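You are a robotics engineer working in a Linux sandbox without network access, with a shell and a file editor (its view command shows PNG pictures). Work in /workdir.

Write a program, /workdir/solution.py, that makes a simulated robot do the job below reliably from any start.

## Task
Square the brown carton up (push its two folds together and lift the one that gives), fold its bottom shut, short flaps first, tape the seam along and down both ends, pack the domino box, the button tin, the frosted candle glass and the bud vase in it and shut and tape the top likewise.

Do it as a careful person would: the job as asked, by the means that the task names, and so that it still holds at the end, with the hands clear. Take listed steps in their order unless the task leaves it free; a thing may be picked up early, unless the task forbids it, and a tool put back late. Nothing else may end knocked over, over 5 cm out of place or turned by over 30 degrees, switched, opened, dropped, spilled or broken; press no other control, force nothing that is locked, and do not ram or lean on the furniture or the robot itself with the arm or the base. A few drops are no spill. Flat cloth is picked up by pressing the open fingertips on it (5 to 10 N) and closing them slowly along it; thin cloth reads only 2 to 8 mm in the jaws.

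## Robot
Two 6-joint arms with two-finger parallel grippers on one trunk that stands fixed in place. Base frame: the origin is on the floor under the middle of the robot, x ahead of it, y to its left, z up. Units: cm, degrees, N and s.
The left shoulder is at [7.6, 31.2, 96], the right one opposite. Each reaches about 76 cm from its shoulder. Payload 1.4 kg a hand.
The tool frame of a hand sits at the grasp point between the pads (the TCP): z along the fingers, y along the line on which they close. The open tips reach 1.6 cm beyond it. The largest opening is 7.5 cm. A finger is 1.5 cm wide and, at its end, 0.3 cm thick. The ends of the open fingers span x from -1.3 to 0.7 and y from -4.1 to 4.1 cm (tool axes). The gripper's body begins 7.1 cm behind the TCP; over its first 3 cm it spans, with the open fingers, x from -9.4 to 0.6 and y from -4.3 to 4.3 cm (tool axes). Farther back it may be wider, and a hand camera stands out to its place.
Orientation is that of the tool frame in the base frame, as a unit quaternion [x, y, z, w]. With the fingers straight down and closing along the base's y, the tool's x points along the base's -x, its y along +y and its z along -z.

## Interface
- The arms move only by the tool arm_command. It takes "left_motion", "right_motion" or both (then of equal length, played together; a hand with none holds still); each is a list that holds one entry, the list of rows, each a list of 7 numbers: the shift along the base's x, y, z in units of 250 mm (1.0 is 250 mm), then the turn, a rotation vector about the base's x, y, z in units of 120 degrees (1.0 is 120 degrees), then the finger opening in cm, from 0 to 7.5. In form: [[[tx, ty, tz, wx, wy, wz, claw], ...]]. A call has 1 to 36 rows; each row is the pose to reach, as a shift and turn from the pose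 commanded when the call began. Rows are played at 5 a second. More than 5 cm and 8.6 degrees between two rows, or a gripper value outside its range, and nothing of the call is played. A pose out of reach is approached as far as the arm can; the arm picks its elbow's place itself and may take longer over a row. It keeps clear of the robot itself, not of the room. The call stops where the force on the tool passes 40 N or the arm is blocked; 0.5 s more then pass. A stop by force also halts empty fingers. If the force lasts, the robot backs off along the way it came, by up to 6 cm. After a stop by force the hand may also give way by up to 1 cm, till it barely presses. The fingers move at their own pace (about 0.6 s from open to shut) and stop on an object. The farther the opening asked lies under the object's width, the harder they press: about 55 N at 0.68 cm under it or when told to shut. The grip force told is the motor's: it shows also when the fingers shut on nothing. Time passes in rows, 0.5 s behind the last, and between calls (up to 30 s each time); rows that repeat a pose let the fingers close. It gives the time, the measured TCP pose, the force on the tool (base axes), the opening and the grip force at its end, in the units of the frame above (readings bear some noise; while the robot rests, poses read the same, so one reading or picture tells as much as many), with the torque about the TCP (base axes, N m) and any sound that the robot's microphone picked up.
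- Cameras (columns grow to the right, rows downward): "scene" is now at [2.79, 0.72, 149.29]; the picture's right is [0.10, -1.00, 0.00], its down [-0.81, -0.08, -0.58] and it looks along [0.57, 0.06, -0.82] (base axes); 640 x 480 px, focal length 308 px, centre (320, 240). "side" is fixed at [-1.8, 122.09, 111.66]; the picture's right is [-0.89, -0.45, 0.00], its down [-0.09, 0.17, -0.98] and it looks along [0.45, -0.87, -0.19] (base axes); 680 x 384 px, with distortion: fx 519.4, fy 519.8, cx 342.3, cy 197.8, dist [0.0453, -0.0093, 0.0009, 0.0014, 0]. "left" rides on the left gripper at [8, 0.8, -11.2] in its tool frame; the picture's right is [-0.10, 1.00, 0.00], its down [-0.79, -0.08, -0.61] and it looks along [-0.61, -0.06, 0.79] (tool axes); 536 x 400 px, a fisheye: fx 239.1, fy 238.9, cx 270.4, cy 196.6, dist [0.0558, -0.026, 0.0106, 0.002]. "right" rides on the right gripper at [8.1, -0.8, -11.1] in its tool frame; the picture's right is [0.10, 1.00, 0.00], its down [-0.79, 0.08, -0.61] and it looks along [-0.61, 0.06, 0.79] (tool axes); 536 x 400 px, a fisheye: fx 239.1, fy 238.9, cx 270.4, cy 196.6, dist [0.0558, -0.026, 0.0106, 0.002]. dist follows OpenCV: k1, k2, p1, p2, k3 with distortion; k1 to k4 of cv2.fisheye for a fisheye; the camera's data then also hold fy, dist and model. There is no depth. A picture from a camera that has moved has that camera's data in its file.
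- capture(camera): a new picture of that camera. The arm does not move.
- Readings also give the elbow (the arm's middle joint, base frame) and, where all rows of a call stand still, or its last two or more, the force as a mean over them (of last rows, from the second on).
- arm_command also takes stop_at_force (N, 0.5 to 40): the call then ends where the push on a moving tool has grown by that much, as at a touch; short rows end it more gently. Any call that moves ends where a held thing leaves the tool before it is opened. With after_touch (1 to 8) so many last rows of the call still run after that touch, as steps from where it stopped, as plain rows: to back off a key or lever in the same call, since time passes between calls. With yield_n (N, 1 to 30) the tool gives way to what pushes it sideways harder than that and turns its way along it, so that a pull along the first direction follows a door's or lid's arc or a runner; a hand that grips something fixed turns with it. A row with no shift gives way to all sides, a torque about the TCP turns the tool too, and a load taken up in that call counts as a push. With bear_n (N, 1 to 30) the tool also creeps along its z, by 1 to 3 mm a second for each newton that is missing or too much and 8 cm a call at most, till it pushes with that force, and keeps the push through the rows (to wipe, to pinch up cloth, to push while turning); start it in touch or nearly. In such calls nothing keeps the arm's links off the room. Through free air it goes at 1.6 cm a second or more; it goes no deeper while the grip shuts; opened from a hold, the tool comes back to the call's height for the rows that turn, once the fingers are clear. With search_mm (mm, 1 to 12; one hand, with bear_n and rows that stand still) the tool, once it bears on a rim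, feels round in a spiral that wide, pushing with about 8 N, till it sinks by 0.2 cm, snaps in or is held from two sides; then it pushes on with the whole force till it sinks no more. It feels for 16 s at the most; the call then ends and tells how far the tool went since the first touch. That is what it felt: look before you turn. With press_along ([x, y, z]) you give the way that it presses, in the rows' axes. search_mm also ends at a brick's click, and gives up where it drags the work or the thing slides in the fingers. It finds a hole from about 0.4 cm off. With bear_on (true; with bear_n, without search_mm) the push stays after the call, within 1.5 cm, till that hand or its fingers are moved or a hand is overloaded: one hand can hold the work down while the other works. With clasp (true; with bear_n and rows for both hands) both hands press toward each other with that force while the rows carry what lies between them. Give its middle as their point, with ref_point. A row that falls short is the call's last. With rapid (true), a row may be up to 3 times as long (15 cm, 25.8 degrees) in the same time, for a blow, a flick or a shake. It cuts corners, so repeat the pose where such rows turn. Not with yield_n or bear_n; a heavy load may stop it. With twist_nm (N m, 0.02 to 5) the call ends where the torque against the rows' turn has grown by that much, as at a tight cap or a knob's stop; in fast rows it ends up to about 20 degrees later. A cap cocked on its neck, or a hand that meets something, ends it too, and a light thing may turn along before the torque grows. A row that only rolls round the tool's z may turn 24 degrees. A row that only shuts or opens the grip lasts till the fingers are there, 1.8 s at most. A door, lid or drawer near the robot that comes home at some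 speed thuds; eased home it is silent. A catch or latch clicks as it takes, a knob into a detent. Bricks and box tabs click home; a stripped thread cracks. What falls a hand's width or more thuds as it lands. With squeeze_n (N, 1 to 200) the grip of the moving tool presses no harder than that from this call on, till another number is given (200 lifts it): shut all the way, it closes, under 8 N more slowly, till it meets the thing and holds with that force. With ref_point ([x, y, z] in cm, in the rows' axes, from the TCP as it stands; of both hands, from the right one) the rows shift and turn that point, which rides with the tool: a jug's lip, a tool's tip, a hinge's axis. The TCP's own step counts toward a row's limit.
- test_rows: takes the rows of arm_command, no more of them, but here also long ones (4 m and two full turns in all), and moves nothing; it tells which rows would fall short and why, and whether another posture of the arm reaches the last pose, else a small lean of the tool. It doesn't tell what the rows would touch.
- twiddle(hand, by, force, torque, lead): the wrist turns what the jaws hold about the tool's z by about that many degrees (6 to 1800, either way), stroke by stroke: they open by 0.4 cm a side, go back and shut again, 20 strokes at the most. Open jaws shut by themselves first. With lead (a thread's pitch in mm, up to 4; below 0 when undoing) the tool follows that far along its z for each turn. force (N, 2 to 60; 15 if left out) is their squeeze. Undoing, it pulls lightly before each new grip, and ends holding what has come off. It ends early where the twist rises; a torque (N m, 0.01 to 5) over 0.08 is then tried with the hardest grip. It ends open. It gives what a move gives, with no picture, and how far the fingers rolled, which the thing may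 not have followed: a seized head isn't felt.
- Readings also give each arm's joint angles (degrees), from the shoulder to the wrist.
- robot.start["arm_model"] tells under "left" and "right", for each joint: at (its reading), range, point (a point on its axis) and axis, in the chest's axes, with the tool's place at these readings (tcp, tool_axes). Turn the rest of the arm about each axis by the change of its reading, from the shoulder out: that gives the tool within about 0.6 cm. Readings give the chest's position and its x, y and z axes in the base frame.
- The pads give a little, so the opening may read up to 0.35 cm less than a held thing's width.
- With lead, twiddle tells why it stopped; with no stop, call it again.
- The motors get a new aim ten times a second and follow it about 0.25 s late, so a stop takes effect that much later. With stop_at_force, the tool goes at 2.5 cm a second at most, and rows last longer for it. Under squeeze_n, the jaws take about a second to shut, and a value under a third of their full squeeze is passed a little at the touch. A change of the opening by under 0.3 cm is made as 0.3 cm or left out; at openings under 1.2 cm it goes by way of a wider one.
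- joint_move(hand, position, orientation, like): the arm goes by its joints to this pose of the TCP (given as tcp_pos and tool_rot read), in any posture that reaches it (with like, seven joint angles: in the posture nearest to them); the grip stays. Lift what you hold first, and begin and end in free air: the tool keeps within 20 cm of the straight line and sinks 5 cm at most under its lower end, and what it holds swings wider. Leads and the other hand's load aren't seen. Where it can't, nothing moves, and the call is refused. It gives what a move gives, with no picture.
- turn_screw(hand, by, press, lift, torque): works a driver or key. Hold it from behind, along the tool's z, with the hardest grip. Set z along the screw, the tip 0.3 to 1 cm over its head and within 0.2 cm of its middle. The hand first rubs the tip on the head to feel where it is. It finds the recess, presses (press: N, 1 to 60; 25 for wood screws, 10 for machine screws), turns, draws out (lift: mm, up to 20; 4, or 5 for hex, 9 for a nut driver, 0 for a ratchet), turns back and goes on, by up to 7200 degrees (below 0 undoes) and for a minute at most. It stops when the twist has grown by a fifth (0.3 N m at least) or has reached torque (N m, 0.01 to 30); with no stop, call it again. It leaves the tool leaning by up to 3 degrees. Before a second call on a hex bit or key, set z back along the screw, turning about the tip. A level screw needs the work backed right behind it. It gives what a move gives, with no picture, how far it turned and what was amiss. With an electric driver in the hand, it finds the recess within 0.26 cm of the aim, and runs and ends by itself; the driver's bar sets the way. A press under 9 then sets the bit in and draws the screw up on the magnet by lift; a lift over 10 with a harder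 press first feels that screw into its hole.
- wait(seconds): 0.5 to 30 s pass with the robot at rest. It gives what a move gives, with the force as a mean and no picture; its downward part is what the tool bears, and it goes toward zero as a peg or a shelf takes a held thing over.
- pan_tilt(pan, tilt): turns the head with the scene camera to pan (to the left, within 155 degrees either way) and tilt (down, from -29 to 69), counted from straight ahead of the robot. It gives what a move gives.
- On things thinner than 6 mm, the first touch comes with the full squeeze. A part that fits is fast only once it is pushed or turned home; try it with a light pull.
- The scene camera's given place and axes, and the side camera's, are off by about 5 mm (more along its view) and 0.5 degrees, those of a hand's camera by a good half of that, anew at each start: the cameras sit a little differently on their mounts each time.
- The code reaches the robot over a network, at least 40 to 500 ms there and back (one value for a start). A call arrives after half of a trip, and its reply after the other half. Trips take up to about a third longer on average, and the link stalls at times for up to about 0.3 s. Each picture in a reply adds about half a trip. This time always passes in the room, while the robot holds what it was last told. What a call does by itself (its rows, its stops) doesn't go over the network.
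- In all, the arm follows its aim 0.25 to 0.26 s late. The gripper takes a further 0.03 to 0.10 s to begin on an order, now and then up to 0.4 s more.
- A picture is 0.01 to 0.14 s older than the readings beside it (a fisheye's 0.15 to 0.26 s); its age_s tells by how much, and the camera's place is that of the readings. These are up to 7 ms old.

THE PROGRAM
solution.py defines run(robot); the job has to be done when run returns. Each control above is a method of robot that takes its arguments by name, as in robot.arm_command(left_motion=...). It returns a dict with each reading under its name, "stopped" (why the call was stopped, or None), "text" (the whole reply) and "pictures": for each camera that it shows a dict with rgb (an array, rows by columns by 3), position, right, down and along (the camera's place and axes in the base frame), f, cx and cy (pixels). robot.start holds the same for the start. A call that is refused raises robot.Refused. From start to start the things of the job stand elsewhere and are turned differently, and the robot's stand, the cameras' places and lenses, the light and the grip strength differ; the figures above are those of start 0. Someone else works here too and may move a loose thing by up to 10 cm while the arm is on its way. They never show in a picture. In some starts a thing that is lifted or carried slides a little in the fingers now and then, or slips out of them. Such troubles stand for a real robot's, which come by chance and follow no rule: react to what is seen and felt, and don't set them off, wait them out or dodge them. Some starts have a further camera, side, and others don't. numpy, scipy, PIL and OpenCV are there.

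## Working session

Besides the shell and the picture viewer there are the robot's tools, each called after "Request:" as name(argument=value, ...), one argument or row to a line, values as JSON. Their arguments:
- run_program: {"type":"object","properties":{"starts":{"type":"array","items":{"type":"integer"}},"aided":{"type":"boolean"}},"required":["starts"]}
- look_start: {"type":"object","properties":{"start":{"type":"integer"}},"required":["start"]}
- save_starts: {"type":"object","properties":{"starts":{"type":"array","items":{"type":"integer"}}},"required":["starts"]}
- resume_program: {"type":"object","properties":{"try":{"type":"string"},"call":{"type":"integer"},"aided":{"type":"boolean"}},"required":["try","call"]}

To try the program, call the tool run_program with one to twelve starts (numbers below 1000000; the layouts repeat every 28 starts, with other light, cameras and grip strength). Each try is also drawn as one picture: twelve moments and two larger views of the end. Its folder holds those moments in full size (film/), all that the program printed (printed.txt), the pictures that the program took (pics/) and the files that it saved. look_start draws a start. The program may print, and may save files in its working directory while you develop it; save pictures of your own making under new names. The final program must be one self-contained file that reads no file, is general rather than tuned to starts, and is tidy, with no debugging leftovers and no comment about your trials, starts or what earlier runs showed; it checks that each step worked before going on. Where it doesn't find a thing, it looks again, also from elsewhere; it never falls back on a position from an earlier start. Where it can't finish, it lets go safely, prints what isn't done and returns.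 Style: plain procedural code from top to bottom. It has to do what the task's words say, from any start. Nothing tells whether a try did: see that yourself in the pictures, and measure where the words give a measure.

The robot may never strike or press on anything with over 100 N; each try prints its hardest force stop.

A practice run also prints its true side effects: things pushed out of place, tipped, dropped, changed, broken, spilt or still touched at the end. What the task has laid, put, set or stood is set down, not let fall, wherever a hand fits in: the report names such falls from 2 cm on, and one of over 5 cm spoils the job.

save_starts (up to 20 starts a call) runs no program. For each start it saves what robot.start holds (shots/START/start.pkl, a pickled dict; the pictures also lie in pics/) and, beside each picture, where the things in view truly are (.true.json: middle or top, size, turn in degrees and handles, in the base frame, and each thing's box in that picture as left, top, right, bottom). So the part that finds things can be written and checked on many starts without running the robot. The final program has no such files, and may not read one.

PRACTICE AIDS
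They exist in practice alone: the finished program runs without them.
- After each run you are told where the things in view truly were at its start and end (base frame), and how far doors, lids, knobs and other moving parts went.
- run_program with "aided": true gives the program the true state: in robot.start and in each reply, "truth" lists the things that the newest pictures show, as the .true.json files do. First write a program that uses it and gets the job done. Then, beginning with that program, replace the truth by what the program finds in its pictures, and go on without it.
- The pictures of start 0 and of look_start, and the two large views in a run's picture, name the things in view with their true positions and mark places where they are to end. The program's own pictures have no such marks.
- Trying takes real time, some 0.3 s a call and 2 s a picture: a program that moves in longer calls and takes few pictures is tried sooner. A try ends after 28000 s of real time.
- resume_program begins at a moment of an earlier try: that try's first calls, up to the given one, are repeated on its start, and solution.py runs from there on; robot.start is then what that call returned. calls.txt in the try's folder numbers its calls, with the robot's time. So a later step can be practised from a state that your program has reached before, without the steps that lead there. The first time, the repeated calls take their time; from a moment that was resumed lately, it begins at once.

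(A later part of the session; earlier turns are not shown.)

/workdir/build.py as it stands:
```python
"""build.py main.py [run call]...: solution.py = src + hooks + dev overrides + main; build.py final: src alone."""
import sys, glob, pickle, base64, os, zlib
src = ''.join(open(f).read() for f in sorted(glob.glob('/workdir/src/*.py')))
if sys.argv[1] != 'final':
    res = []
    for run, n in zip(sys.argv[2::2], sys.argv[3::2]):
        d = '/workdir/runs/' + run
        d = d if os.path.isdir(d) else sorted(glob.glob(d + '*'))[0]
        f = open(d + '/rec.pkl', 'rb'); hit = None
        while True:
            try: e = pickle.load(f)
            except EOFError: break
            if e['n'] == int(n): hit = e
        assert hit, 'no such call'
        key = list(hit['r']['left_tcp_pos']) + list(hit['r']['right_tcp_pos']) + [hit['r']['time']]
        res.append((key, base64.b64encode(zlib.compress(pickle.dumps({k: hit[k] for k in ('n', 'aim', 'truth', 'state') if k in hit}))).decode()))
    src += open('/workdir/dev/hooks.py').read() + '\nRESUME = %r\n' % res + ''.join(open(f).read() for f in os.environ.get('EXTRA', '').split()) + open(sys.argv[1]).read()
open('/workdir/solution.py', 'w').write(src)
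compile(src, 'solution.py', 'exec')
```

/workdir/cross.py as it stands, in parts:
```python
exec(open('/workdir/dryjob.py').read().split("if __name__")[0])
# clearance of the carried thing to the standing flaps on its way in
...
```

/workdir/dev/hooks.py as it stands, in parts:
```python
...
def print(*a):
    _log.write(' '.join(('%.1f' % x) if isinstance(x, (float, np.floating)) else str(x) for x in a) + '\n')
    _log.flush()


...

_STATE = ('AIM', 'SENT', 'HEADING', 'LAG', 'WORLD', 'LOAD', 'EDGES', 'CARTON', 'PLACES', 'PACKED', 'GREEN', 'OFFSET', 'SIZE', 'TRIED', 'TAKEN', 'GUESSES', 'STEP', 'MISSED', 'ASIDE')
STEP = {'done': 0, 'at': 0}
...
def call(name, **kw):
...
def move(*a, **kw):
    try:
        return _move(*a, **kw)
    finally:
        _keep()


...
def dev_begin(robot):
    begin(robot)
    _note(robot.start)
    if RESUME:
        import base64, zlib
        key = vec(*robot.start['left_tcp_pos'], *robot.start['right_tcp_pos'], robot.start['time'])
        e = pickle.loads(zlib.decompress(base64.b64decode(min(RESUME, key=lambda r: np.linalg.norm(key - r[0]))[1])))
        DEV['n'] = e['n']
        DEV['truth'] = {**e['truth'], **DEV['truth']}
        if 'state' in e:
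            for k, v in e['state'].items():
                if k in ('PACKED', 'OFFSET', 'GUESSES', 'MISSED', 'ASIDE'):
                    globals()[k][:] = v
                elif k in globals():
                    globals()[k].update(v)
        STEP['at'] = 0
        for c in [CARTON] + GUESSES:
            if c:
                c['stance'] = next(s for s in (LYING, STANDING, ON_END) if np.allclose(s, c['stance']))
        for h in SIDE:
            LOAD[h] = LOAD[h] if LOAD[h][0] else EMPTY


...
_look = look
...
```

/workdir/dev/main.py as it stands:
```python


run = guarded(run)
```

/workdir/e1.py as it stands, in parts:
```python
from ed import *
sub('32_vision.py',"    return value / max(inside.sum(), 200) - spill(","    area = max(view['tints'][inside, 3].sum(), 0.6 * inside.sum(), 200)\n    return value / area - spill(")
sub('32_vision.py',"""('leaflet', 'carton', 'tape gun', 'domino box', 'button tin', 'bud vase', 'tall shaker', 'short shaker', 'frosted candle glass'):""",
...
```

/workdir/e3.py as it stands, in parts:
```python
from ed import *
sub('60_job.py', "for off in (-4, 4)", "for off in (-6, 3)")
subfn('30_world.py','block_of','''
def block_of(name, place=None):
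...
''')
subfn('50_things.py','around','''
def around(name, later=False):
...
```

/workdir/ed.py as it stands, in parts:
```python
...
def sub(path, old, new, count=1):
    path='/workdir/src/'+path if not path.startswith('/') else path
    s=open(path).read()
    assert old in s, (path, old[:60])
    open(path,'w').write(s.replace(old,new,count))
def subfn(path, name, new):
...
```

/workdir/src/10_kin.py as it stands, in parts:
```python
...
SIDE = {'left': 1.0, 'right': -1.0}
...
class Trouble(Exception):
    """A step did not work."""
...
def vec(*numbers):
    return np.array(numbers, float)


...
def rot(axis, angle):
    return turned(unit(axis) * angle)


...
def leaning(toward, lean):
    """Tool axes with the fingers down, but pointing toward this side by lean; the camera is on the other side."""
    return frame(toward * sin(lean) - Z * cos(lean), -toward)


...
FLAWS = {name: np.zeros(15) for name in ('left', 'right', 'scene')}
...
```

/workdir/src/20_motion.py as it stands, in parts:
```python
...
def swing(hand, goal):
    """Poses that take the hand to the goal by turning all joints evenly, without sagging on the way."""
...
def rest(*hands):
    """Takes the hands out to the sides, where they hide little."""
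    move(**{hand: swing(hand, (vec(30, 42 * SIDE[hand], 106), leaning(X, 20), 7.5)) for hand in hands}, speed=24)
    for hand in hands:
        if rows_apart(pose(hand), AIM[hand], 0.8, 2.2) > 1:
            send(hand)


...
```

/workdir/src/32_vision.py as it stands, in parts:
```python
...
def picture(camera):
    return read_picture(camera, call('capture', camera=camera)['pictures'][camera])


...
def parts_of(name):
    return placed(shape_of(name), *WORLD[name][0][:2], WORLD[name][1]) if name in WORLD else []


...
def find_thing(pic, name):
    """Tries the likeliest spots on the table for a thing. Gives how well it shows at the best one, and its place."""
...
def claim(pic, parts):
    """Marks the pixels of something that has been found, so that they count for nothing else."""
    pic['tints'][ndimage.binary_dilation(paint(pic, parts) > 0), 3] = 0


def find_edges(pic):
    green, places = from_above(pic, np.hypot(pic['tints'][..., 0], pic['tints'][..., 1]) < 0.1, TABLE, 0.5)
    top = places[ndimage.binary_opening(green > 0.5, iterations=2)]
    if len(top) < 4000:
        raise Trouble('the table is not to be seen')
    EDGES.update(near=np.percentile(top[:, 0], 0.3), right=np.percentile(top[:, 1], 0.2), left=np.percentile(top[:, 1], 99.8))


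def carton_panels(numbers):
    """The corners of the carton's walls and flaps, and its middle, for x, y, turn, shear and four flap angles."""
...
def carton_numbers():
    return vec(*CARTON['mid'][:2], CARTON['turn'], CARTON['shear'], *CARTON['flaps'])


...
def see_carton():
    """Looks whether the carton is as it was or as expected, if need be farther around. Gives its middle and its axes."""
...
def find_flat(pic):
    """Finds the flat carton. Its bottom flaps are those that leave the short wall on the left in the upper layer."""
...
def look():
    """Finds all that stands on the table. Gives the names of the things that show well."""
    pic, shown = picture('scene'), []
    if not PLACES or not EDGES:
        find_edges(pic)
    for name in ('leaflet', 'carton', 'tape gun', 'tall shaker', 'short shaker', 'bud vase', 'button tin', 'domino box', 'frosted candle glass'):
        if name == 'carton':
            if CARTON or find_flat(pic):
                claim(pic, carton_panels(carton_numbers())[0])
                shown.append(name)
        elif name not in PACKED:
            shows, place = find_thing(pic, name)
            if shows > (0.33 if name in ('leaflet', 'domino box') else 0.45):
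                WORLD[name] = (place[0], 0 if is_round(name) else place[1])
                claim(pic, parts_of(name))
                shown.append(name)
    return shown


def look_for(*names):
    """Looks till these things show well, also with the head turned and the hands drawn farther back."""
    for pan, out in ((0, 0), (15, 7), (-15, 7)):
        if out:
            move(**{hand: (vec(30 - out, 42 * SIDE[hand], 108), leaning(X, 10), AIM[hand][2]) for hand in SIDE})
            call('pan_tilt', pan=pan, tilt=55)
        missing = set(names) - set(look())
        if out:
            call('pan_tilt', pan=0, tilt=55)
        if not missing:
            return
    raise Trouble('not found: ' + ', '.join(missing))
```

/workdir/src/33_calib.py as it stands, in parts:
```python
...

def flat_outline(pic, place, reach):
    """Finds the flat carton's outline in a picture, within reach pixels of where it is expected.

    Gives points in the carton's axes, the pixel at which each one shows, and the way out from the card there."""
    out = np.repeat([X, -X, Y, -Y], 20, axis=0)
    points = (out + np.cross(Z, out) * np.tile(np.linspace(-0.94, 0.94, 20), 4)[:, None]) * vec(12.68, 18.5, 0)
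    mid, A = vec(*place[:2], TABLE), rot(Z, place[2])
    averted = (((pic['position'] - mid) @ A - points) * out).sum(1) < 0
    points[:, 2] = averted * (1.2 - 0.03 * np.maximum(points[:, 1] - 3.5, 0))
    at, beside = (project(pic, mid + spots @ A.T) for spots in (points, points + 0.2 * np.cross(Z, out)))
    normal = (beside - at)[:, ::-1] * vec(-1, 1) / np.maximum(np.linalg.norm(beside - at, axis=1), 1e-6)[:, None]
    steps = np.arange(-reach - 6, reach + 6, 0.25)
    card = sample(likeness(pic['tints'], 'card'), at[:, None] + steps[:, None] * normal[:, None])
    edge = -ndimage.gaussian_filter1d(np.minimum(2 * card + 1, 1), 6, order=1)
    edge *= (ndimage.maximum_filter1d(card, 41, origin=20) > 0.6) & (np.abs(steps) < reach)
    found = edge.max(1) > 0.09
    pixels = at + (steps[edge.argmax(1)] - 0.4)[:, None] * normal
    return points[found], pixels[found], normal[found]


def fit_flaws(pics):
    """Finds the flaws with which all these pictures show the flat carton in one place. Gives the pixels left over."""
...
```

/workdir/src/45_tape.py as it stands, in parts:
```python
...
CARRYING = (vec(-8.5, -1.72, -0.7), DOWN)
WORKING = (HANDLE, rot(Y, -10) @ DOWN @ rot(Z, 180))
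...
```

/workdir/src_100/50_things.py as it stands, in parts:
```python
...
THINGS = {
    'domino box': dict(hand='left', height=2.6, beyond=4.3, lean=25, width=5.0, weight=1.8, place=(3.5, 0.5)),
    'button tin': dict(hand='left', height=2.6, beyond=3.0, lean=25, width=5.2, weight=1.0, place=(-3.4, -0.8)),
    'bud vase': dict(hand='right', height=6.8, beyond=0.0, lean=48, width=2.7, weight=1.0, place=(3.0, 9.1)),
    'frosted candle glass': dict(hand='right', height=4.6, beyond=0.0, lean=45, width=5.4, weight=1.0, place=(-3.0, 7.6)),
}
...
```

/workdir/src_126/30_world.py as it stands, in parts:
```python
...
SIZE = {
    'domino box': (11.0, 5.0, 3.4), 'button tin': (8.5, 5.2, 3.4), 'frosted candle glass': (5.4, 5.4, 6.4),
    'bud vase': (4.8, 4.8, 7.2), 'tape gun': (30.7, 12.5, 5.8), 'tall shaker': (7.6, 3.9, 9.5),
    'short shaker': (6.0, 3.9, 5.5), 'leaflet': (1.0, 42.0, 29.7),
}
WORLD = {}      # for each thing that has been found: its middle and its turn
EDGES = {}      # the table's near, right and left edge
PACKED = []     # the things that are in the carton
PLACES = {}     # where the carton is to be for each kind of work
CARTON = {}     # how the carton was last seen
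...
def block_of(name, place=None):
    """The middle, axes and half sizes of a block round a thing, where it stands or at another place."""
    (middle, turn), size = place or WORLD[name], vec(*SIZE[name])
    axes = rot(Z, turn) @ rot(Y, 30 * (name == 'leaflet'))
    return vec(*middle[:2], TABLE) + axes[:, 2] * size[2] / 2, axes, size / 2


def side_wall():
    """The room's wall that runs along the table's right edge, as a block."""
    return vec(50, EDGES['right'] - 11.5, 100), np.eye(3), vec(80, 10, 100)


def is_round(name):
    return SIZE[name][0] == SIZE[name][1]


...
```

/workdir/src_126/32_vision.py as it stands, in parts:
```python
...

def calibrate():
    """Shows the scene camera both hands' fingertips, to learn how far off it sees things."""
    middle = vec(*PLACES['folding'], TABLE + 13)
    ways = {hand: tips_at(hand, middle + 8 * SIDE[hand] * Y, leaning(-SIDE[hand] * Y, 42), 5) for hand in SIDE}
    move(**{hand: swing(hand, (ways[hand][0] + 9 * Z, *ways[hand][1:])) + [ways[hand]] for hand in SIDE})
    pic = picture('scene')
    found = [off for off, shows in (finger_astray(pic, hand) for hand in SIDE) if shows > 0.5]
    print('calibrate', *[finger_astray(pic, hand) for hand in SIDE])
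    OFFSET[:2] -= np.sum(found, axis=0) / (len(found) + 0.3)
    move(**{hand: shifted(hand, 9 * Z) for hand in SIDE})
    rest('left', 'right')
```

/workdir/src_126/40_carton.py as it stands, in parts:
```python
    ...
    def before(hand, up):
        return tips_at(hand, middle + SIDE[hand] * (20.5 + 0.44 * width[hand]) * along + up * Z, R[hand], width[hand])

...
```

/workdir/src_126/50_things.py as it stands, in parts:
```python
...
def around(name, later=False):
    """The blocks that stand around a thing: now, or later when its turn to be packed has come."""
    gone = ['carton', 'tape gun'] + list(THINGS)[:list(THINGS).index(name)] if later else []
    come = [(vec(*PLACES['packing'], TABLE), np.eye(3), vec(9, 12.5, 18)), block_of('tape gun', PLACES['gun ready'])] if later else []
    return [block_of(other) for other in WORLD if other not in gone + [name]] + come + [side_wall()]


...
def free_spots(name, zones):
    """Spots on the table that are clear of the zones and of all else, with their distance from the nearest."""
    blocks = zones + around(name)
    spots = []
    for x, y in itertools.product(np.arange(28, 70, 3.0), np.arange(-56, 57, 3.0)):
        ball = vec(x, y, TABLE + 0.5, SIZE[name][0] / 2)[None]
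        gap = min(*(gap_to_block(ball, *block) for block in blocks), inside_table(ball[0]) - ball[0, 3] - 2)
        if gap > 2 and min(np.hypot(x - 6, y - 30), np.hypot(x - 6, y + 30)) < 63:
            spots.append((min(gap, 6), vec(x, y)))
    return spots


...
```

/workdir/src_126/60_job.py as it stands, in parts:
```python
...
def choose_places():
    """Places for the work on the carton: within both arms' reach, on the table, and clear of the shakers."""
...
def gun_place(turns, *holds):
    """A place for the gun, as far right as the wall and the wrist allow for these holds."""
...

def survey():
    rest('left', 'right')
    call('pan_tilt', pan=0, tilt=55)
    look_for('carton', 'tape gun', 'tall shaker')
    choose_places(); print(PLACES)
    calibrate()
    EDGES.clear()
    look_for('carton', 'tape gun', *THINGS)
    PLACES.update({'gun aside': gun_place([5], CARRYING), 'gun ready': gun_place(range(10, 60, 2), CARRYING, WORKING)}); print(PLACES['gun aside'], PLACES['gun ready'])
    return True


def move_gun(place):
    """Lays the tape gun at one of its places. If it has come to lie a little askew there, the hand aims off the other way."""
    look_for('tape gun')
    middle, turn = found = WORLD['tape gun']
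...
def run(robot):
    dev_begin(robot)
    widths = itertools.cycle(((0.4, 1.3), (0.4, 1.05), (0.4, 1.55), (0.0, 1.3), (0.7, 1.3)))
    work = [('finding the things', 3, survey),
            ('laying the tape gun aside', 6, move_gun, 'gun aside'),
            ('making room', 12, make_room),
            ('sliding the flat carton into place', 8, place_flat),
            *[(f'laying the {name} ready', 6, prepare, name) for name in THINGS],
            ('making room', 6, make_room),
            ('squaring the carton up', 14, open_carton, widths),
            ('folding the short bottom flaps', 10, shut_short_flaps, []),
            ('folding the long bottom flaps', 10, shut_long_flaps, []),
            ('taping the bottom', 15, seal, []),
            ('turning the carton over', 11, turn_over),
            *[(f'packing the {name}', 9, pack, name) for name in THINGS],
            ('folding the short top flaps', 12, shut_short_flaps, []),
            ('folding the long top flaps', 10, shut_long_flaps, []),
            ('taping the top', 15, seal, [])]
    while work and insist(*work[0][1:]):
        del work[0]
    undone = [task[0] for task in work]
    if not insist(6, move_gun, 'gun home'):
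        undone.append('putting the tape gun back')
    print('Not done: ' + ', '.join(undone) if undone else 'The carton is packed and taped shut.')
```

```bash
cd /workdir && cat > e_tmp.py <<'EOF'
from ed import *
sub('33_calib.py','''

def flat_outline''','''# The postures from which a hand looks at the flat carton: ahead, aside, up, where it leans to, how far, and its roll.
VIEWS = ((38, 32, 102, 15, 80, -60), (46, 16, 94, 60, 80, -45), (46, 16, 92, 45, 70, -45), (32, 18, 96, -45, 60, -60),
         (42, 6, 90, -45, 0, 0), (36, 38, 90, 30, 0, 30), (46, 6, 90, 180, 0, 45), (32, 16, 94, 90, 70, 60))


def flat_outline''')
open('src/33_calib.py','a').write('''

def calibrate():
    """Looks at the flat carton from many postures, to learn how far off the arms' readings and the cameras are."""
    see_carton()
    pics = [picture('scene')]
    for hand, s in SIDE.items():
        for x, y, z, toward, lean, roll in VIEWS:
            R = leaning(rot(Z, -s * toward) @ X, lean) @ rot(Z, -s * roll)
            move(**{hand: swing(hand, (vec(x, s * y - 2, z), R, 7.5))})
            call('wait', seconds=0.5)
            pics.append(picture(hand))
        rest(hand)
    flaws, misses = fit_flaws(pics)
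    print('calibrate', len(misses), np.percentile(misses, (50, 90)), *[flaws[name] for name in flaws])
    if len(misses) < 400 or np.median(misses) > 1.3:
        raise Trouble('the pictures of the flat carton do not agree')
    FLAWS.update(flaws)
    return True
''')
subfn('60_job.py','survey','''
def survey():
    rest('left', 'right')
    call('pan_tilt', pan=0, tilt=55)
    look_for('carton')
    return True


def lay_out():
    see_carton()
    look_for('tape gun', 'tall shaker', *THINGS)
    choose_places()
    PLACES.update({'gun aside': gun_place([5], CARRYING), 'gun ready': gun_place(range(10, 60, 2), CARRYING, WORKING)}); print(PLACES)
    return True
''')
sub('60_job.py',"""    work = [('finding the things', 3, survey),
""","""    work = [('finding the carton', 3, survey),
            ('calibrating the arms', 3, calibrate),
            ('finding the things', 3, lay_out),
""")
sub('32_vision.py',"    if not PLACES or not EDGES:\n","    if not PLACES:\n")
sub('/workdir/dev/hooks.py',"'OFFSET', 'SIZE'","'FLAWS', 'SIZE'")
sub('/workdir/dev/hooks.py',"('PACKED', 'OFFSET', ","('PACKED', ")
# finer blocks for the gun
sub('30_world.py','''def side_wall():''','''def blocks_of(name, place=None):
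    """Blocks that fit a thing closely: the tape gun's handle is much slimmer than its head."""
    middle, axes, half = block_of(name, place)
    if name != 'tape gun':
        return [(middle, axes, half)]
    return [(middle + axes @ vec(-9, -1.75, 0), axes, vec(6.4, 1.3, 2)), (middle + axes @ vec(6.5, 0, 0), axes, vec(8.9, 6.3, 2.9))]


def side_wall():''')
sub('50_things.py',"""np.eye(3), vec(9, 12.5, 18)), block_of('tape gun', PLACES['gun ready'])] if later else []
    return [block_of(other) for other in WORLD if other not in gone + [name]] + come + [side_wall()]""",
"""np.eye(3), vec(9, 12.5, 18)), block_of('tape gun', PLACES['gun ready'])] if later else []
    return [block for other in WORLD if other not in gone + [name] for block in blocks_of(other)] + come + [side_wall()]""")
sub('50_things.py',"    blocks = zones + around(name)\n","    blocks = zones + around(name) + [block_of('tape gun')]\n")
EOF
python e_tmp.py; cat dryjob.py | head -70; grep -n "def look_for" -B22 -A14 src/32_vision.py | head -5
```

```text
exec(open('/workdir/dry.py').read())
import time
OUT=[]; EDG={}
def dev_begin(r): pass
def call(*a,**k): pass
def look(): pass
def look_for(*a): EDGES.update(EDG)
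def calibrate(): pass
def seen_aside(*a): return 0*Z
def grip(hand,w,f=30):
    AIM[hand]=(*AIM[hand][:2],w); return max(w,0.3)
def opening(hand): return AIM[hand][2] or (HANDLING[CUR[0]][0] if CUR[0] else 0.3)
def tape_missing(*a): return 0
def withdraw(): OUT.append('WITHDRAW')
def print(*a):
    if a and isinstance(a[0],str) and a[0].startswith(('Trouble','Not')): OUT.append(' '.join(map(str,a))[:60])
import pickle; LEAF=pickle.load(open('/workdir/leaf.pkl','rb'))
def see_carton():
    CARTON.update(GUESSES[-1] if GUESSES else {}); GUESSES.clear(); st=CARTON['stance']
    z=TABLE+(0.4 if abs(CARTON['shear'])>80 else 7.6 if st is LYING else 11.35 if st is ON_END else 5.2 if CARTON['shut'] else 12.6)
    CARTON['mid']=vec(*CARTON['mid'][:2],z)
    WORLD['carton']=(CARTON['mid'],CARTON['turn']); SIZE['carton']=(25.2,37.4,1.0) if abs(CARTON['shear'])>80 else (15.7,22.7,17.8)
    return CARTON['mid'],rot(Z,CARTON['turn'])
def picture(c): return None
def fit_carton(pic,start): return 1,1,start
def roller_astray(*a): return 0*Z
def tips(h): return AIM[h][0]
CUR=[None]
def wrapf(n):
    f=globals()[n]
    def g(*a,**k):
        OUT.append(n[:2]+':'+CUR[0][:4] if n=='set_down' else 'draw:'+a[0][:4] if n=='draw_nearer' else 'drag')
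        return f(*a,**k)
    globals()[n]=g
for n in ('set_down','draw_nearer','drag'): wrapf(n)
_take=take
def take(hand,name,p,R):
    CUR[0]=name; return _take(hand,name,p,R)
_move=move
def move(*a,**k):
    n=len(TRACK); r=_move(*a,**k)
    fs=inspect.stack(0)
    for i in range(n,len(TRACK)):
        t=list(TRACK[i]); t[0]=[f.function for f in fs[1:6]]; t[5]=[fs[1].lineno]; t.append(CUR[0]); TRACK[i]=t
    return r
def audit():
    o={}
    def put(k,v,t):
        k=(k,[f for f in t[0] if f not in('go','squeeze','grip','rise','pinch')][0])
        if v<o.get(k,(99,))[0]: o[k]=(v,t[5][0])
    for t in TRACK[::1]:
        tag,A,dev,W,held,line,cur=t
        B={h:allballs(h,A[h]) for h in SIDE}
        gunwork=any(f in tag for f in('move_gun','seal')) or held
        if held and 'tape' in tag: B['right']=np.vstack([B['right'],gun_balls(*A['right'][:2])])
        b=np.vstack(list(B.values())); low=b[b[:,2]-b[:,3]<96]
        if dev>17 and 'put_in' not in tag or dev>20: put('dev',-dev,t)
        if min(room(h,*A[h][:2]) for h in SIDE)<1: put('room',min(room(h,*A[h][:2]) for h in SIDE),t)
        if len(low):
          for n,(m,yw) in W.items():
            if n==cur and any(f in tag for f in('take','set_down','put_in','rise','lower','let_go')) or 'draw_nearer' in tag and n in('button tin','domino box'): continue
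            if n=='carton' and (not any(f in tag for f in('pack','seal')) or 'put_in' in tag or 'tape' in tag): continue
            if n=='tape gun':
                if not gunwork: put(n,bgap(low,gun_lying((m,yw))),t)
            elif n=='leaflet': put(n,gap_to_block(low,*block_of(n)),t)
            else: put(n,gap_to_block(low,vec(*m[:2],TABLE+SIZE[n][2]/2),rot(Z,yw),vec(*SIZE[n])/2),t)
        if np.linalg.norm(A['left'][0]-A['right'][0])<45: put('arms',bgap(B['left'],B['right'])+1.2,t)
        put('wall',(b[:,1]-b[:,3]).min()-EDGES['right']+3.3,t)
        put('trunk',min(gap_to_trunk(hand_balls(h,*A[h])) for h in SIDE)+1.9,t)
    return ['%s/%s@%d %.1f'%(k[0][:9],k[1],l,v) for k,(v,l) in o.items() if v<1.5]
299-    return bool(CARTON)
300-
301-
302-def look():
303-    """Finds all that stands on the table. Gives the names of the things that show well."""
```

```bash
cd /workdir && cat > e_tmp.py <<'EOF'
from ed import *
subfn('32_vision.py','look','''
def look(camera='scene', only=SIZE):
    """Finds all that stands on the table, or only some of it. Gives the names of the things that show well."""
    pic, shown = picture(camera), set()
    if not PLACES and camera == 'scene':
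        find_edges(pic)
    for name in ('leaflet', 'carton', 'tape gun', 'tall shaker', 'short shaker', 'bud vase', 'button tin', 'domino box',
                 'frosted candle glass'):
        if name == 'carton':
            if CARTON or find_flat(pic):
                claim(pic, carton_panels(carton_numbers())[0])
                shown.add(name)
        elif name not in only:
            claim(pic, parts_of(name))
        elif name not in PACKED:
            shows, place = find_thing(pic, name)
            if shows > (0.33 if name in ('leaflet', 'domino box') else 0.45):
                WORLD[name] = (place[0], 0 if is_round(name) else place[1])
                claim(pic, parts_of(name))
                shown.add(name)
    return shown
''')
subfn('32_vision.py','look_for','''
def look_for(*names):
    """Looks till these things show well: also with the hands drawn back and the head turned, and with the hands' cameras."""
    missing = set(names) - look()
    for pan in (15, -15):
        if missing:
            move(**{hand: (vec(23, 42 * SIDE[hand], 108), leaning(X, 10), 7.5) for hand in SIDE})
            call('pan_tilt', pan=pan, tilt=55)
            missing -= look()
            call('pan_tilt', pan=0, tilt=55)
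    for hand in SIDE:
        if missing and EDGES:
            move(**{hand: swing(hand, (vec(52, 15 * SIDE[hand] - 3, 104), leaning(X, 22), 7.5))})
            call('wait', seconds=0.5)
            missing -= look(hand, missing)
            rest(hand)
    if missing:
        raise Trouble('not found: ' + ', '.join(missing))
''')
sub('/workdir/dev/hooks.py','''def look():
    shown = _look()''','''def look(*a):
    shown = _look(*a)''')
sub('/workdir/dryjob.py','def calibrate(): pass','def calibrate(): return True')
EOF
python e_tmp.py; sed -n 70,120p dryjob.py; grep -n "def pose\|def move\|def halt" dry.py
```

```text
    return ['%s/%s@%d %.1f'%(k[0][:9],k[1],l,v) for k,(v,l) in o.items() if v<1.5]
def setup(s):
    T=truth(s); c,yaw=flat_of(s)
    sh=T.get('tall shaker',{}).get('centre') or list(vec(*T['short shaker']['centre'])+(4,-14,0))
    d,e=round((sh[0]-31.5)/5)*5,round((sh[1]-26)/5)*5
    table(d,e); EDG.update(EDGES); reset(); OUT.clear()
    WORLD['leaflet']=LEAF[s]; PACKED.clear(); PLACES.clear(); TRIED.clear()
    for n in THINGS: WORLD[n]=(vec(*T[n]['centre']),0 if is_round(n) else T[n]['yaw'])
    A=rot(Z,yaw+90)
    CARTON.clear(); CARTON.update(mid=c-7.5*A[:,1],turn=yaw+90,shear=-FLAT,stance=LYING,shut=False,flaps=[0,0,0,0]); see_carton()
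    return d,e
if __name__=='__main__':
  for s in map(int,sys.argv[1:]):
    de=setup(s); t=time.time()
    try: run(None); r='ok'
    except Trouble as x: r=str(x)
    _print(s,de,r,'%.0fs'%(time.time()-t),*[o for o in OUT if o!='se:tape'],'|',', '.join(audit()),flush=True)
12:def pose(hand): return AIM[hand][:2]
14:def move(left=None,right=None,speed=20.,turn=38.,**how):
```

```bash
cd /workdir && ./py dryjob.py 1 19 26 && python build.py dev/main.py
```

```text
1 (0, 0) ok 7s se:domi se:bud  se:fros drag se:butt | 
19 (15, -10) ok 4s drag se:butt | 
26 (10, 0) ok 4s se:fros drag se:butt | 
```

Request:
run_program(
  starts=[47,43,54,49,25,20,21,29,33,34,38,39],
  aided=true,
)

```text
start 47: the program ran to its end; ended at 1073 s after 603 calls; force stops 0; side effects: none; picture: runs/127_start47/film.png
truly, at the start (base frame, cm): brown carton middle [49.5, -4.5, 74.2], turned -90.0 degrees; domino box middle [53.4, 31.6, 75.7], turned -55.0 degrees; brown carton inside top [45.0, -4.5, 81.8], turned -90.0 degrees; button tin middle [66.3, 23.3, 75.7], turned 60.0 degrees; frosted candle glass middle [68.0, -36.0, 77.2], turned 98.0 degrees; bud vase middle [66.4, -12.7, 77.6], turned -132.0 degrees; brown carton back bottom flap middle [40.6, -19.5, 75.1], turned to 0.0 degrees (shut 90.0, open 0.0); brown carton front bottom flap middle [40.6, -4.5, 74.2], turned to 0.0 degrees (shut 90.0, open 0.0); brown carton left bottom flap middle [41.0, -1.0, 74.8], turned to 0.0 degrees (shut 90.0, open 0.0); brown carton back wall middle [49.5, -19.5, 75.1], turned to 178.0 degrees (shut 90.0, open 0.0); short shaker middle [42.5, 30.0, 76.7], turned -101.0 degrees; brown carton left wall middle [49.5, -1.0, 74.8], turned to 2.0 degrees (shut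 90.0, open 0.0); brown carton back top flap middle [58.4, -19.5, 75.1], turned to 0.0 degrees (shut 90.0, open 0.0); brown carton front top flap middle [58.4, -4.5, 74.2], turned to 0.0 degrees (shut 90.0, open 0.0); brown carton left top flap middle [58.0, -1.0, 74.8], turned to 0.0 degrees (shut 90.0, open 0.0); tall shaker middle [46.5, 16.0, 78.7], turned -81.0 degrees
truly, at the end (base frame, cm): brown carton middle [46.1, -10.9, 79.2], turned 167.0 degrees; domino box middle [50.4, 0.5, 76.3], turned -11.0 degrees; brown carton inside top [47.9, -3.4, 74.8], turned 167.0 degrees; button tin middle [48.5, -6.3, 76.3], turned -10.0 degrees; frosted candle glass middle [38.9, -4.8, 77.9], turned -88.0 degrees; bud vase middle [40.3, 2.9, 78.3], turned -34.0 degrees; short shaker middle [42.5, 30.0, 76.7], turned -101.0 degrees; red tape gun middle [53.8, -50.2, 76.9], turned 7.0 degrees; tall shaker middle [46.4, 16.3, 78.7], turned -83.0 degrees; brown carton front top flap middle [47.0, -7.2, 84.3], turned to 90.3 degrees (shut 90.0, open 0.0)
truly, parts that move: brown carton back bottom flap turns from 90 (shut) to 0 (open) degrees: 0 at the start, -5.6 to 90.4 on the way, 90 at the end; brown carton front bottom flap turns from 90 (shut) to 0 (open) degrees: 0 at the start, -8 to 90.3 on the way, 90 at the end; brown carton left bottom flap turns from 90 (shut) to 0 (open) degrees: 0 at the start, 0 to 171.1 on the way, 89.7 at the end; brown carton back wall turns from 90 (shut) to 0 (open) degrees: 178 at the start, 49.9 to 178 on the way, 91.5 at the end; brown carton left wall turns from 90 (shut) to 0 (open) degrees: 2 at the start, 2 to 130.1 on the way, 88.5 at the end; brown carton back top flap turns from 90 (shut) to 0 (open) degrees: 0 at the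 start, -1.3 to 90.3 on the way, 90.3 at the end; brown carton front top flap turns from 90 (shut) to 0 (open) degrees: 0 at the start, -19.6 to 90.3 on the way, 90.3 at the end; brown carton left top flap turns from 90 (shut) to 0 (open) degrees: 0 at the start, -5.6 to 137.9 on the way, 90 at the end
seal t=485: stopped in row 2 (right hand): the arm was blocked; the commanded pose
pack t=685: the bud vase is not where it was
shut_short_flaps t=833: stopped in row 3 (right hand): the arm was blocked; the commanded pose
seal t=1016: stopped in row 2 (right hand): the arm was blocked; the commanded pose

start 43: the program ran to its end; ended at 1304 s after 637 calls; force stops 0; side effects: none; picture: runs/127_start43/film.png
truly, at the start (base frame, cm): brown carton middle [39.5, 5.5, 74.2], turned -90.0 degrees; domino box middle [47.0, 43.0, 75.7], turned 43.0 degrees; brown carton inside top [35.0, 5.5, 81.8], turned -90.0 degrees; button tin middle [58.7, 15.3, 75.7], turned 113.0 degrees; frosted candle glass middle [57.9, -3.8, 77.2], turned -149.0 degrees; bud vase middle [46.5, -23.7, 77.6], turned -178.0 degrees; tall shaker middle [36.5, 26.0, 78.7], turned -81.0 degrees; brown carton left bottom flap middle [31.0, 9.0, 74.8], turned to 0.0 degrees (shut 90.0, open 0.0); brown carton left wall middle [39.5, 9.0, 74.8], turned to 2.0 degrees (shut 90.0, open 0.0); brown carton front bottom flap middle [30.6, 5.5, 74.2], turned to 0.0 degrees (shut 90.0, open 0.0); red tape gun middle [44.9, -40.8, 76.9], turned 6.0 degrees; brown carton left top flap middle [48.0, 9.0, 74.8], turned to 0.0 degrees (shut 90.0, open 0.0); short shaker middle [32.5, 40.0, 76.7], turned -101.0 degrees; brown carton front top flap middle [48.4, 5.5, 74.2],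 turned to 0.0 degrees (shut 90.0, open 0.0); brown carton back bottom flap middle [30.6, -9.5, 75.1], turned to 0.0 degrees (shut 90.0, open 0.0); brown carton back wall middle [39.5, -9.5, 75.1], turned to 178.0 degrees (shut 90.0, open 0.0)
truly, at the end (base frame, cm): brown carton middle [41.5, -5.3, 79.2], turned 166.0 degrees; domino box middle [45.9, 5.9, 76.3], turned -15.0 degrees; brown carton inside top [43.3, 2.2, 74.8], turned 166.0 degrees; button tin middle [43.8, -1.1, 76.3], turned 165.0 degrees; frosted candle glass middle [35.5, 0.8, 77.9], turned -67.0 degrees; bud vase middle [35.8, 8.9, 78.3], turned -177.0 degrees; short shaker middle [32.5, 40.0, 76.7], turned -101.0 degrees; tall shaker middle [36.5, 26.0, 78.7], turned -81.0 degrees; red tape gun middle [45.0, -40.8, 76.9], turned 5.0 degrees; brown carton back top flap middle [43.9, 6.0, 84.3], turned to 90.3 degrees (shut 90.0, open 0.0); brown carton right top flap middle [36.0, 4.1, 83.9], turned to 90.0 degrees (shut 90.0, open 0.0); brown carton back wall middle [44.8, 9.7, 79.2], turned to 91.4 degrees (shut 90.0, open 0.0)
truly, parts that move: brown carton left bottom flap turns from 90 (shut) to 0 (open) degrees: 0 at the start, 0 to 170.2 on the way, 89.7 at the end; brown carton left wall turns from 90 (shut) to 0 (open) degrees: 2 at the start, 2 to 125.9 on the way, 88.6 at the end; brown carton front bottom flap turns from 90 (shut) to 0 (open) degrees: 0 at the start, -5.9 to 90.3 on the way, 90 at the end; brown carton left top flap turns from 90 (shut) to 0 (open) degrees: 0 at the start, -5.5 to 138.7 on the way, 90 at the end; brown carton front top flap turns from 90 (shut) to 0 (open) degrees: 0 at the start, -18.2 to 90.3 on the way, 90.3 at the end; brown carton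 back bottom flap turns from 90 (shut) to 0 (open) degrees: 0 at the start, -6.5 to 90.4 on the way, 90 at the end; brown carton back wall turns from 90 (shut) to 0 (open) degrees: 178 at the start, 54.1 to 178 on the way, 91.4 at the end; brown carton right bottom flap turns from 90 (shut) to 0 (open) degrees: -0 at the start, -0 to 161.3 on the way, 89.7 at the end
pack t=900: the frosted candle glass is not where it was

start 54: the program ran to its end; ended at 1271 s after 724 calls; force stops 0; side effects: none; picture: runs/127_start54/film.png
truly, at the start (base frame, cm): domino box middle [60.6, 24.4, 75.7], turned 113.0 degrees; brown carton inside top [35.5, 2.1, 81.8], turned -73.0 degrees; button tin middle [66.3, 4.5, 75.7], turned 160.0 degrees; frosted candle glass middle [43.1, -25.7, 77.2], turned 138.0 degrees; bud vase middle [65.0, -12.4, 77.6], turned -91.0 degrees; brown carton back bottom flap middle [35.7, -13.5, 75.1], turned to 0.0 degrees (shut 90.0, open 0.0); brown carton left bottom flap middle [30.6, 4.3, 74.8], turned to 0.0 degrees (shut 90.0, open 0.0); brown carton left wall middle [38.7, 6.8, 74.8], turned to 2.0 degrees (shut 90.0, open 0.0); brown carton front bottom flap middle [31.2, 0.8, 74.2], turned to 0.0 degrees (shut 90.0, open 0.0); tall shaker middle [41.5, 26.0, 78.7], turned -81.0 degrees; brown carton back wall middle [44.2, -10.9, 75.1], turned to 178.0 degrees (shut 90.0, open 0.0); brown carton left top flap middle [46.8, 9.3, 74.8], turned to 0.0 degrees (shut 90.0, open 0.0); brown carton front top flap middle [48.2, 6.1, 74.2], turned to 0.0 degrees (shut 90.0, open 0.0); brown carton back top flap middle [52.7, -8.2, 75.1], turned to 0.0 degrees (shut 90.0, open 0.0); short shaker middle [37.5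, 40.0, 76.7], turned -101.0 degrees; red tape gun middle [49.9, -40.8, 76.9], turned 6.0 degrees
truly, at the end (base frame, cm): brown carton middle [42.0, -5.4, 79.2], turned 167.0 degrees; domino box middle [47.0, 5.1, 76.4], turned 166.0 degrees; brown carton inside top [43.7, 2.0, 74.8], turned 167.0 degrees; button tin middle [44.2, -1.7, 76.3], turned 171.0 degrees; frosted candle glass middle [35.9, 0.5, 77.9], turned -129.0 degrees; bud vase middle [36.3, 8.5, 78.3], turned 17.0 degrees; short shaker middle [37.5, 40.0, 76.7], turned -101.0 degrees; tall shaker middle [41.5, 26.0, 78.7], turned -81.0 degrees; red tape gun middle [50.1, -41.0, 76.9], turned 7.0 degrees; brown carton back top flap middle [44.2, 5.9, 84.3], turned to 90.3 degrees (shut 90.0, open 0.0); brown carton right top flap middle [36.4, 3.8, 83.9], turned to 90.0 degrees (shut 90.0, open 0.0); brown carton back wall middle [45.1, 9.6, 79.2], turned to 91.3 degrees (shut 90.0, open 0.0)
truly, parts that move: brown carton back bottom flap turns from 90 (shut) to 0 (open) degrees: 0 at the start, -7.5 to 90.4 on the way, 90 at the end; brown carton left bottom flap turns from 90 (shut) to 0 (open) degrees: 0 at the start, 0 to 171.5 on the way, 89.7 at the end; brown carton left wall turns from 90 (shut) to 0 (open) degrees: 2 at the start, 2 to 127.2 on the way, 88.7 at the end; brown carton front bottom flap turns from 90 (shut) to 0 (open) degrees: 0 at the start, -5.6 to 90.3 on the way, 90 at the end; brown carton back wall turns from 90 (shut) to 0 (open) degrees: 178 at the start, 52.8 to 178 on the way, 91.3 at the end; brown carton left top flap turns from 90 (shut) to 0 (open) degrees: 0 at the start, -5.8 to 138 on the way, 90 at the end; brown carton front top flap turns from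 90 (shut) to 0 (open) degrees: 0 at the start, -11 to 90.3 on the way, 90.3 at the end; brown carton back top flap turns from 90 (shut) to 0 (open) degrees: 0 at the start, -0.4 to 90.3 on the way, 90.3 at the end
make_room t=124: the frosted candle glass is not where it was
make_room t=137: the frosted candle glass is not where it was
pack t=800: stopped in row 5 (left hand): the held thing left the tool; the comman

start 49: the program ran to its end; ended at 834 s after 501 calls; force stops 0; side effects: none; picture: runs/127_start49/film.png
truly, at the start (base frame, cm): domino box middle [38.8, 24.7, 75.7], turned 98.0 degrees; brown carton inside top [30.1, 5.0, 81.8], turned -84.0 degrees; button tin middle [56.6, -3.7, 75.7], turned 161.0 degrees; frosted candle glass middle [59.2, -23.2, 77.2], turned 133.0 degrees; bud vase middle [29.1, -25.7, 77.6], turned -125.0 degrees; tall shaker middle [31.5, 26.0, 78.7], turned -81.0 degrees; brown carton back bottom flap middle [27.3, -10.4, 75.1], turned to 0.0 degrees (shut 90.0, open 0.0); brown carton back wall middle [36.1, -9.5, 75.1], turned to 178.0 degrees (shut 90.0, open 0.0); brown carton left wall middle [34.1, 8.9, 74.8], turned to 2.0 degrees (shut 90.0, open 0.0); brown carton left bottom flap middle [25.7, 8.0, 74.8], turned to 0.0 degrees (shut 90.0, open 0.0); brown carton front bottom flap middle [25.7, 4.5, 74.2], turned to 0.0 degrees (shut 90.0, open 0.0); brown carton left top flap middle [42.6, 9.9, 74.8], turned to 0.0 degrees (shut 90.0, open 0.0); brown carton back top flap middle [44.9, -8.5, 75.1], turned to 0.0 degrees (shut 90.0, open 0.0); brown carton front top flap middle [43.3, 6.4, 74.2], turned to 0.0 degrees (shut 90.0, open 0.0); short shaker middle [27.5, 40.0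, 76.7], turned -101.0 degrees; red tape gun middle [39.9, -40.8, 76.9], turned 6.0 degrees
truly, at the end (base frame, cm): brown carton middle [35.4, -4.9, 79.2], turned 89.0 degrees; domino box middle [46.4, -6.9, 76.4], turned 87.0 degrees; brown carton inside top [43.1, -5.0, 74.8], turned 89.0 degrees; button tin middle [39.4, -4.9, 76.4], turned 90.0 degrees; frosted candle glass middle [67.5, -29.3, 77.2], turned 59.0 degrees; bud vase middle [37.7, -31.5, 76.4], turned -87.0 degrees; short shaker middle [27.5, 40.0, 76.7], turned -101.0 degrees; tall shaker middle [31.5, 26.0, 78.7], turned -81.0 degrees; red tape gun middle [39.9, -40.5, 76.9], turned 5.0 degrees; brown carton left top flap middle [43.0, -16.1, 87.7], turned to -1.4 degrees (shut 90.0, open 0.0); brown carton left wall middle [43.0, -16.0, 79.2], turned to 89.0 degrees (shut 90.0, open 0.0); brown carton right top flap middle [43.3, 6.3, 87.7], turned to 1.2 degrees (shut 90.0, open 0.0); brown carton front top flap middle [35.4, -4.9, 88.1], turned to -0.2 degrees (shut 90.0, open 0.0)
truly, parts that move: brown carton back bottom flap turns from 90 (shut) to 0 (open) degrees: 0 at the start, -4.1 to 90.4 on the way, 90.2 at the end; brown carton back wall turns from 90 (shut) to 0 (open) degrees: 178 at the start, 48.8 to 178 on the way, 91 at the end; brown carton left wall turns from 90 (shut) to 0 (open) degrees: 2 at the start, 2 to 131.2 on the way, 89 at the end; brown carton left bottom flap turns from 90 (shut) to 0 (open) degrees: 0 at the start, 0 to 167.6 on the way, 89.9 at the end; brown carton front bottom flap turns from 90 (shut) to 0 (open) degrees: 0 at the start, -6.2 to 90.3 on the way, 90.2 at the end; brown carton left top flap turns from 90 (shut) to 0 (open) degrees: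 0 at the start, -5.6 to 1 on the way, -1.4 at the end; brown carton back top flap turns from 90 (shut) to 0 (open) degrees: 0 at the start, -1.1 to 7.8 on the way, 0.8 at the end; brown carton front top flap turns from 90 (shut) to 0 (open) degrees: 0 at the start, -1.4 to 9.2 on the way, -0.2 at the end
make_room t=181: the bud vase is not where it was
make_room t=194: the frosted candle glass is not where it was
pack t=718: the button tin is not where it was
pack t=770: stopped in row 2 (right hand): the held thing left the tool; the comma
pack t=779: there is no way to take hold of the bud vase
pack t=783: there is no way to take hold of the bud vase
pack t=788: there is no way to take hold of the bud vase
pack t=792: there is no way to take hold of the bud vase
pack t=796: there is no way to take hold of the bud vase
pack t=801: there is no way to take hold of the bud vase
pack t=805: there is no way to take hold of the bud vase
pack t=810: there is no way to take hold of the bud vase
GAVE UP pack

start 25: the program ran to its end; ended at 374 s after 255 calls; force stops 0; side effects: none; picture: runs/127_start25/film.png
truly, at the start (base frame, cm): brown carton middle [50.1, -3.2, 74.2], turned -80.0 degrees; domino box middle [65.6, 23.6, 75.7], turned 105.0 degrees; brown carton inside top [45.7, -4.0, 81.8], turned -80.0 degrees; button tin middle [52.6, 40.2, 75.7], turned 147.0 degrees; frosted candle glass middle [63.8, -30.5, 77.2], turned -110.0 degrees; bud vase middle [41.0, -33.1, 77.6], turned 114.0 degrees; brown carton back bottom flap middle [43.9, -19.5, 75.1], turned to 0.0 degrees (shut 90.0, open 0.0); brown carton front bottom flap middle [41.3, -4.7, 74.2], turned to 0.0 degrees (shut 90.0, open 0.0); brown carton left bottom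 flap middle [41.1, -1.2, 74.8], turned to 0.0 degrees (shut 90.0, open 0.0); short shaker middle [42.5, 35.0, 76.7], turned -101.0 degrees; brown carton back wall middle [52.6, -18.0, 75.1], turned to 178.0 degrees (shut 90.0, open 0.0); brown carton left wall middle [49.5, 0.3, 74.8], turned to 2.0 degrees (shut 90.0, open 0.0); tall shaker middle [46.5, 21.0, 78.7], turned -81.0 degrees; brown carton back top flap middle [61.4, -16.5, 75.1], turned to 0.0 degrees (shut 90.0, open 0.0); brown carton front top flap middle [58.8, -1.7, 74.2], turned to 0.0 degrees (shut 90.0, open 0.0); brown carton left top flap middle [57.8, 1.7, 74.8], turned to 0.0 degrees (shut 90.0, open 0.0)
truly, at the end (base frame, cm): brown carton middle [48.3, -6.2, 74.2], turned -89.0 degrees; domino box middle [60.3, 26.1, 75.7], turned 147.0 degrees; brown carton inside top [43.9, -6.3, 81.8], turned -89.0 degrees; button tin middle [52.6, 40.2, 75.7], turned 147.0 degrees; frosted candle glass middle [63.5, -33.2, 77.2], turned -87.0 degrees; bud vase middle [66.8, -36.7, 77.6], turned -8.0 degrees; short shaker middle [42.5, 35.0, 76.7], turned -101.0 degrees; brown carton back bottom flap middle [39.6, -21.3, 75.1], turned to 0.0 degrees (shut 90.0, open 0.0); tall shaker middle [46.5, 21.0, 78.7], turned -81.0 degrees; red tape gun middle [54.6, -45.3, 76.9], turned 7.0 degrees; brown carton back wall middle [48.5, -21.2, 75.1], turned to 178.0 degrees (shut 90.0, open 0.0); brown carton right top flap middle [57.1, -24.6, 74.4], turned to 0.1 degrees (shut 90.0, open 0.0)
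truly, parts that move: brown carton back bottom flap turns from 90 (shut) to 0 (open) degrees: 0 at the start, 0 to 0 on the way, 0 at the end; brown carton front bottom flap turns from 90 (shut) to 0 (open) degrees: 0 at the start, 0 to 0 on the way, 0 at the end; brown carton left bottom flap turns from 90 (shut) to 0 (open) degrees: 0 at the start, 0 to 0 on the way, 0 at the end; brown carton back wall turns from 90 (shut) to 0 (open) degrees: 178 at the start, 178 to 178 on the way, 178 at the end; brown carton left wall turns from 90 (shut) to 0 (open) degrees: 2 at the start, 2 to 2 on the way, 2 at the end; brown carton back top flap turns from 90 (shut) to 0 (open) degrees: 0 at the start, -0.1 to 0 on the way, -0.1 at the end; brown carton front top flap turns from 90 (shut) to 0 (open) degrees: 0 at the start, 0 to 0 on the way, 0 at the end; brown carton left top flap turns from 90 (shut) to 0 (open) degrees: 0 at the start, 0 to 0 on the way, 0 at the end
prepare t=218: not found: bud vase
prepare t=244: not found: bud vase
prepare t=271: not found: bud vase
prepare t=297: not found: bud vase
prepare t=324: not found: bud vase
prepare t=351: not found: bud vase
GAVE UP prepare

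start 20: the program ran to its end; ended at 1239 s after 650 calls; force stops 0; side effects: none; picture: runs/127_start20/film.png
truly, at the start (base frame, cm): brown carton middle [48.6, -13.8, 74.2], turned -81.0 degrees; domino box middle [56.6, 27.9, 75.7], turned -8.0 degrees; brown carton inside top [44.2, -14.5, 81.8], turned -81.0 degrees; button tin middle [58.5, 14.8, 75.7], turned -2.0 degrees; frosted candle glass middle [64.7, 5.1, 77.2], turned -133.0 degrees; bud vase middle [69.9, -25.3, 77.6], turned -152.0 degrees; brown carton front bottom flap middle [39.8, -15.2, 74.2], turned to 0.0 degrees (shut 90.0, open 0.0); brown carton left bottom flap middle [39.6, -11.7, 74.8], turned to 0.0 degrees (shut 90.0, open 0.0); brown carton back bottom flap middle [42.2, -30.0, 75.1], turned to 0.0 degrees (shut 90.0, open 0.0); brown carton left wall middle [48.0, -10.3, 74.8], turned to 2.0 degrees (shut 90.0, open 0.0); short shaker middle [42.5, 30.0, 76.7], turned -101.0 degrees; brown carton back wall middle [51.0, -28.6, 75.1], turned to 178.0 degrees (shut 90.0, open 0.0); brown carton left top flap middle [56.4, -9.0, 74.8], turned to 0.0 degrees (shut 90.0, open 0.0); brown carton front top flap middle [57.3, -12.4, 74.2], turned to 0.0 degrees (shut 90.0, open 0.0); brown carton back top flap middle [59.7, -27.2, 75.1], turned to 0.0 degrees (shut 90.0, open 0.0); tall shaker middle [46.5, 16.0, 78.7], turned -81.0 degrees
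truly, at the end (base frame, cm): brown carton middle [45.2, -11.2, 79.2], turned 167.0 degrees; domino box middle [49.7, 0.3, 76.3], turned -16.0 degrees; brown carton inside top [46.9, -3.8, 74.8], turned 167.0 degrees; button tin middle [47.3, -6.3, 76.3], turned -9.0 degrees; frosted candle glass middle [38.6, -5.2, 77.9], turned -17.0 degrees; bud vase middle [39.4, 3.1, 78.3], turned 6.0 degrees; short shaker middle [42.5, 30.0, 76.7], turned -101.0 degrees; tall shaker middle [46.2, 16.7, 78.7], turned -85.0 degrees; red tape gun middle [53.8, -50.5, 76.9], turned 8.0 degrees; brown carton front top flap middle [46.0, -7.5, 84.3], turned to 90.3 degrees (shut 90.0, open 0.0)
truly, parts that move: brown carton front bottom flap turns from 90 (shut) to 0 (open) degrees: 0 at the start, -7.3 to 90.3 on the way, 90 at the end; brown carton left bottom flap turns from 90 (shut) to 0 (open) degrees: 0 at the start, 0 to 170.7 on the way, 89.7 at the end; brown carton back bottom flap turns from 90 (shut) to 0 (open) degrees: 0 at the start, -6.3 to 90.4 on the way, 90 at the end; brown carton left wall turns from 90 (shut) to 0 (open) degrees: 2 at the start, 2 to 129 on the way, 88.5 at the end; brown carton back wall turns from 90 (shut) to 0 (open) degrees: 178 at the start, 51 to 178 on the way, 91.5 at the end; brown carton left top flap turns from 90 (shut) to 0 (open) degrees: 0 at the start, -5.6 to 138.3 on the way, 90 at the end; brown carton front top flap turns from 90 (shut) to 0 (open) degrees: 0 at the start, -17.1 to 90.3 on the way, 90.3 at the end; brown carton back top flap turns from 90 (shut) to 0 (open) degrees: 0 at the start, -0.5 to 90.3 on the way, 90.3 at the end
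pack t=740: the button tin was missed
pack t=858: the frosted candle glass is not where it was

start 21: the program ran to its end; ended at 1420 s after 698 calls; force stops 0; side effects: none; picture: runs/127_start21/film.png
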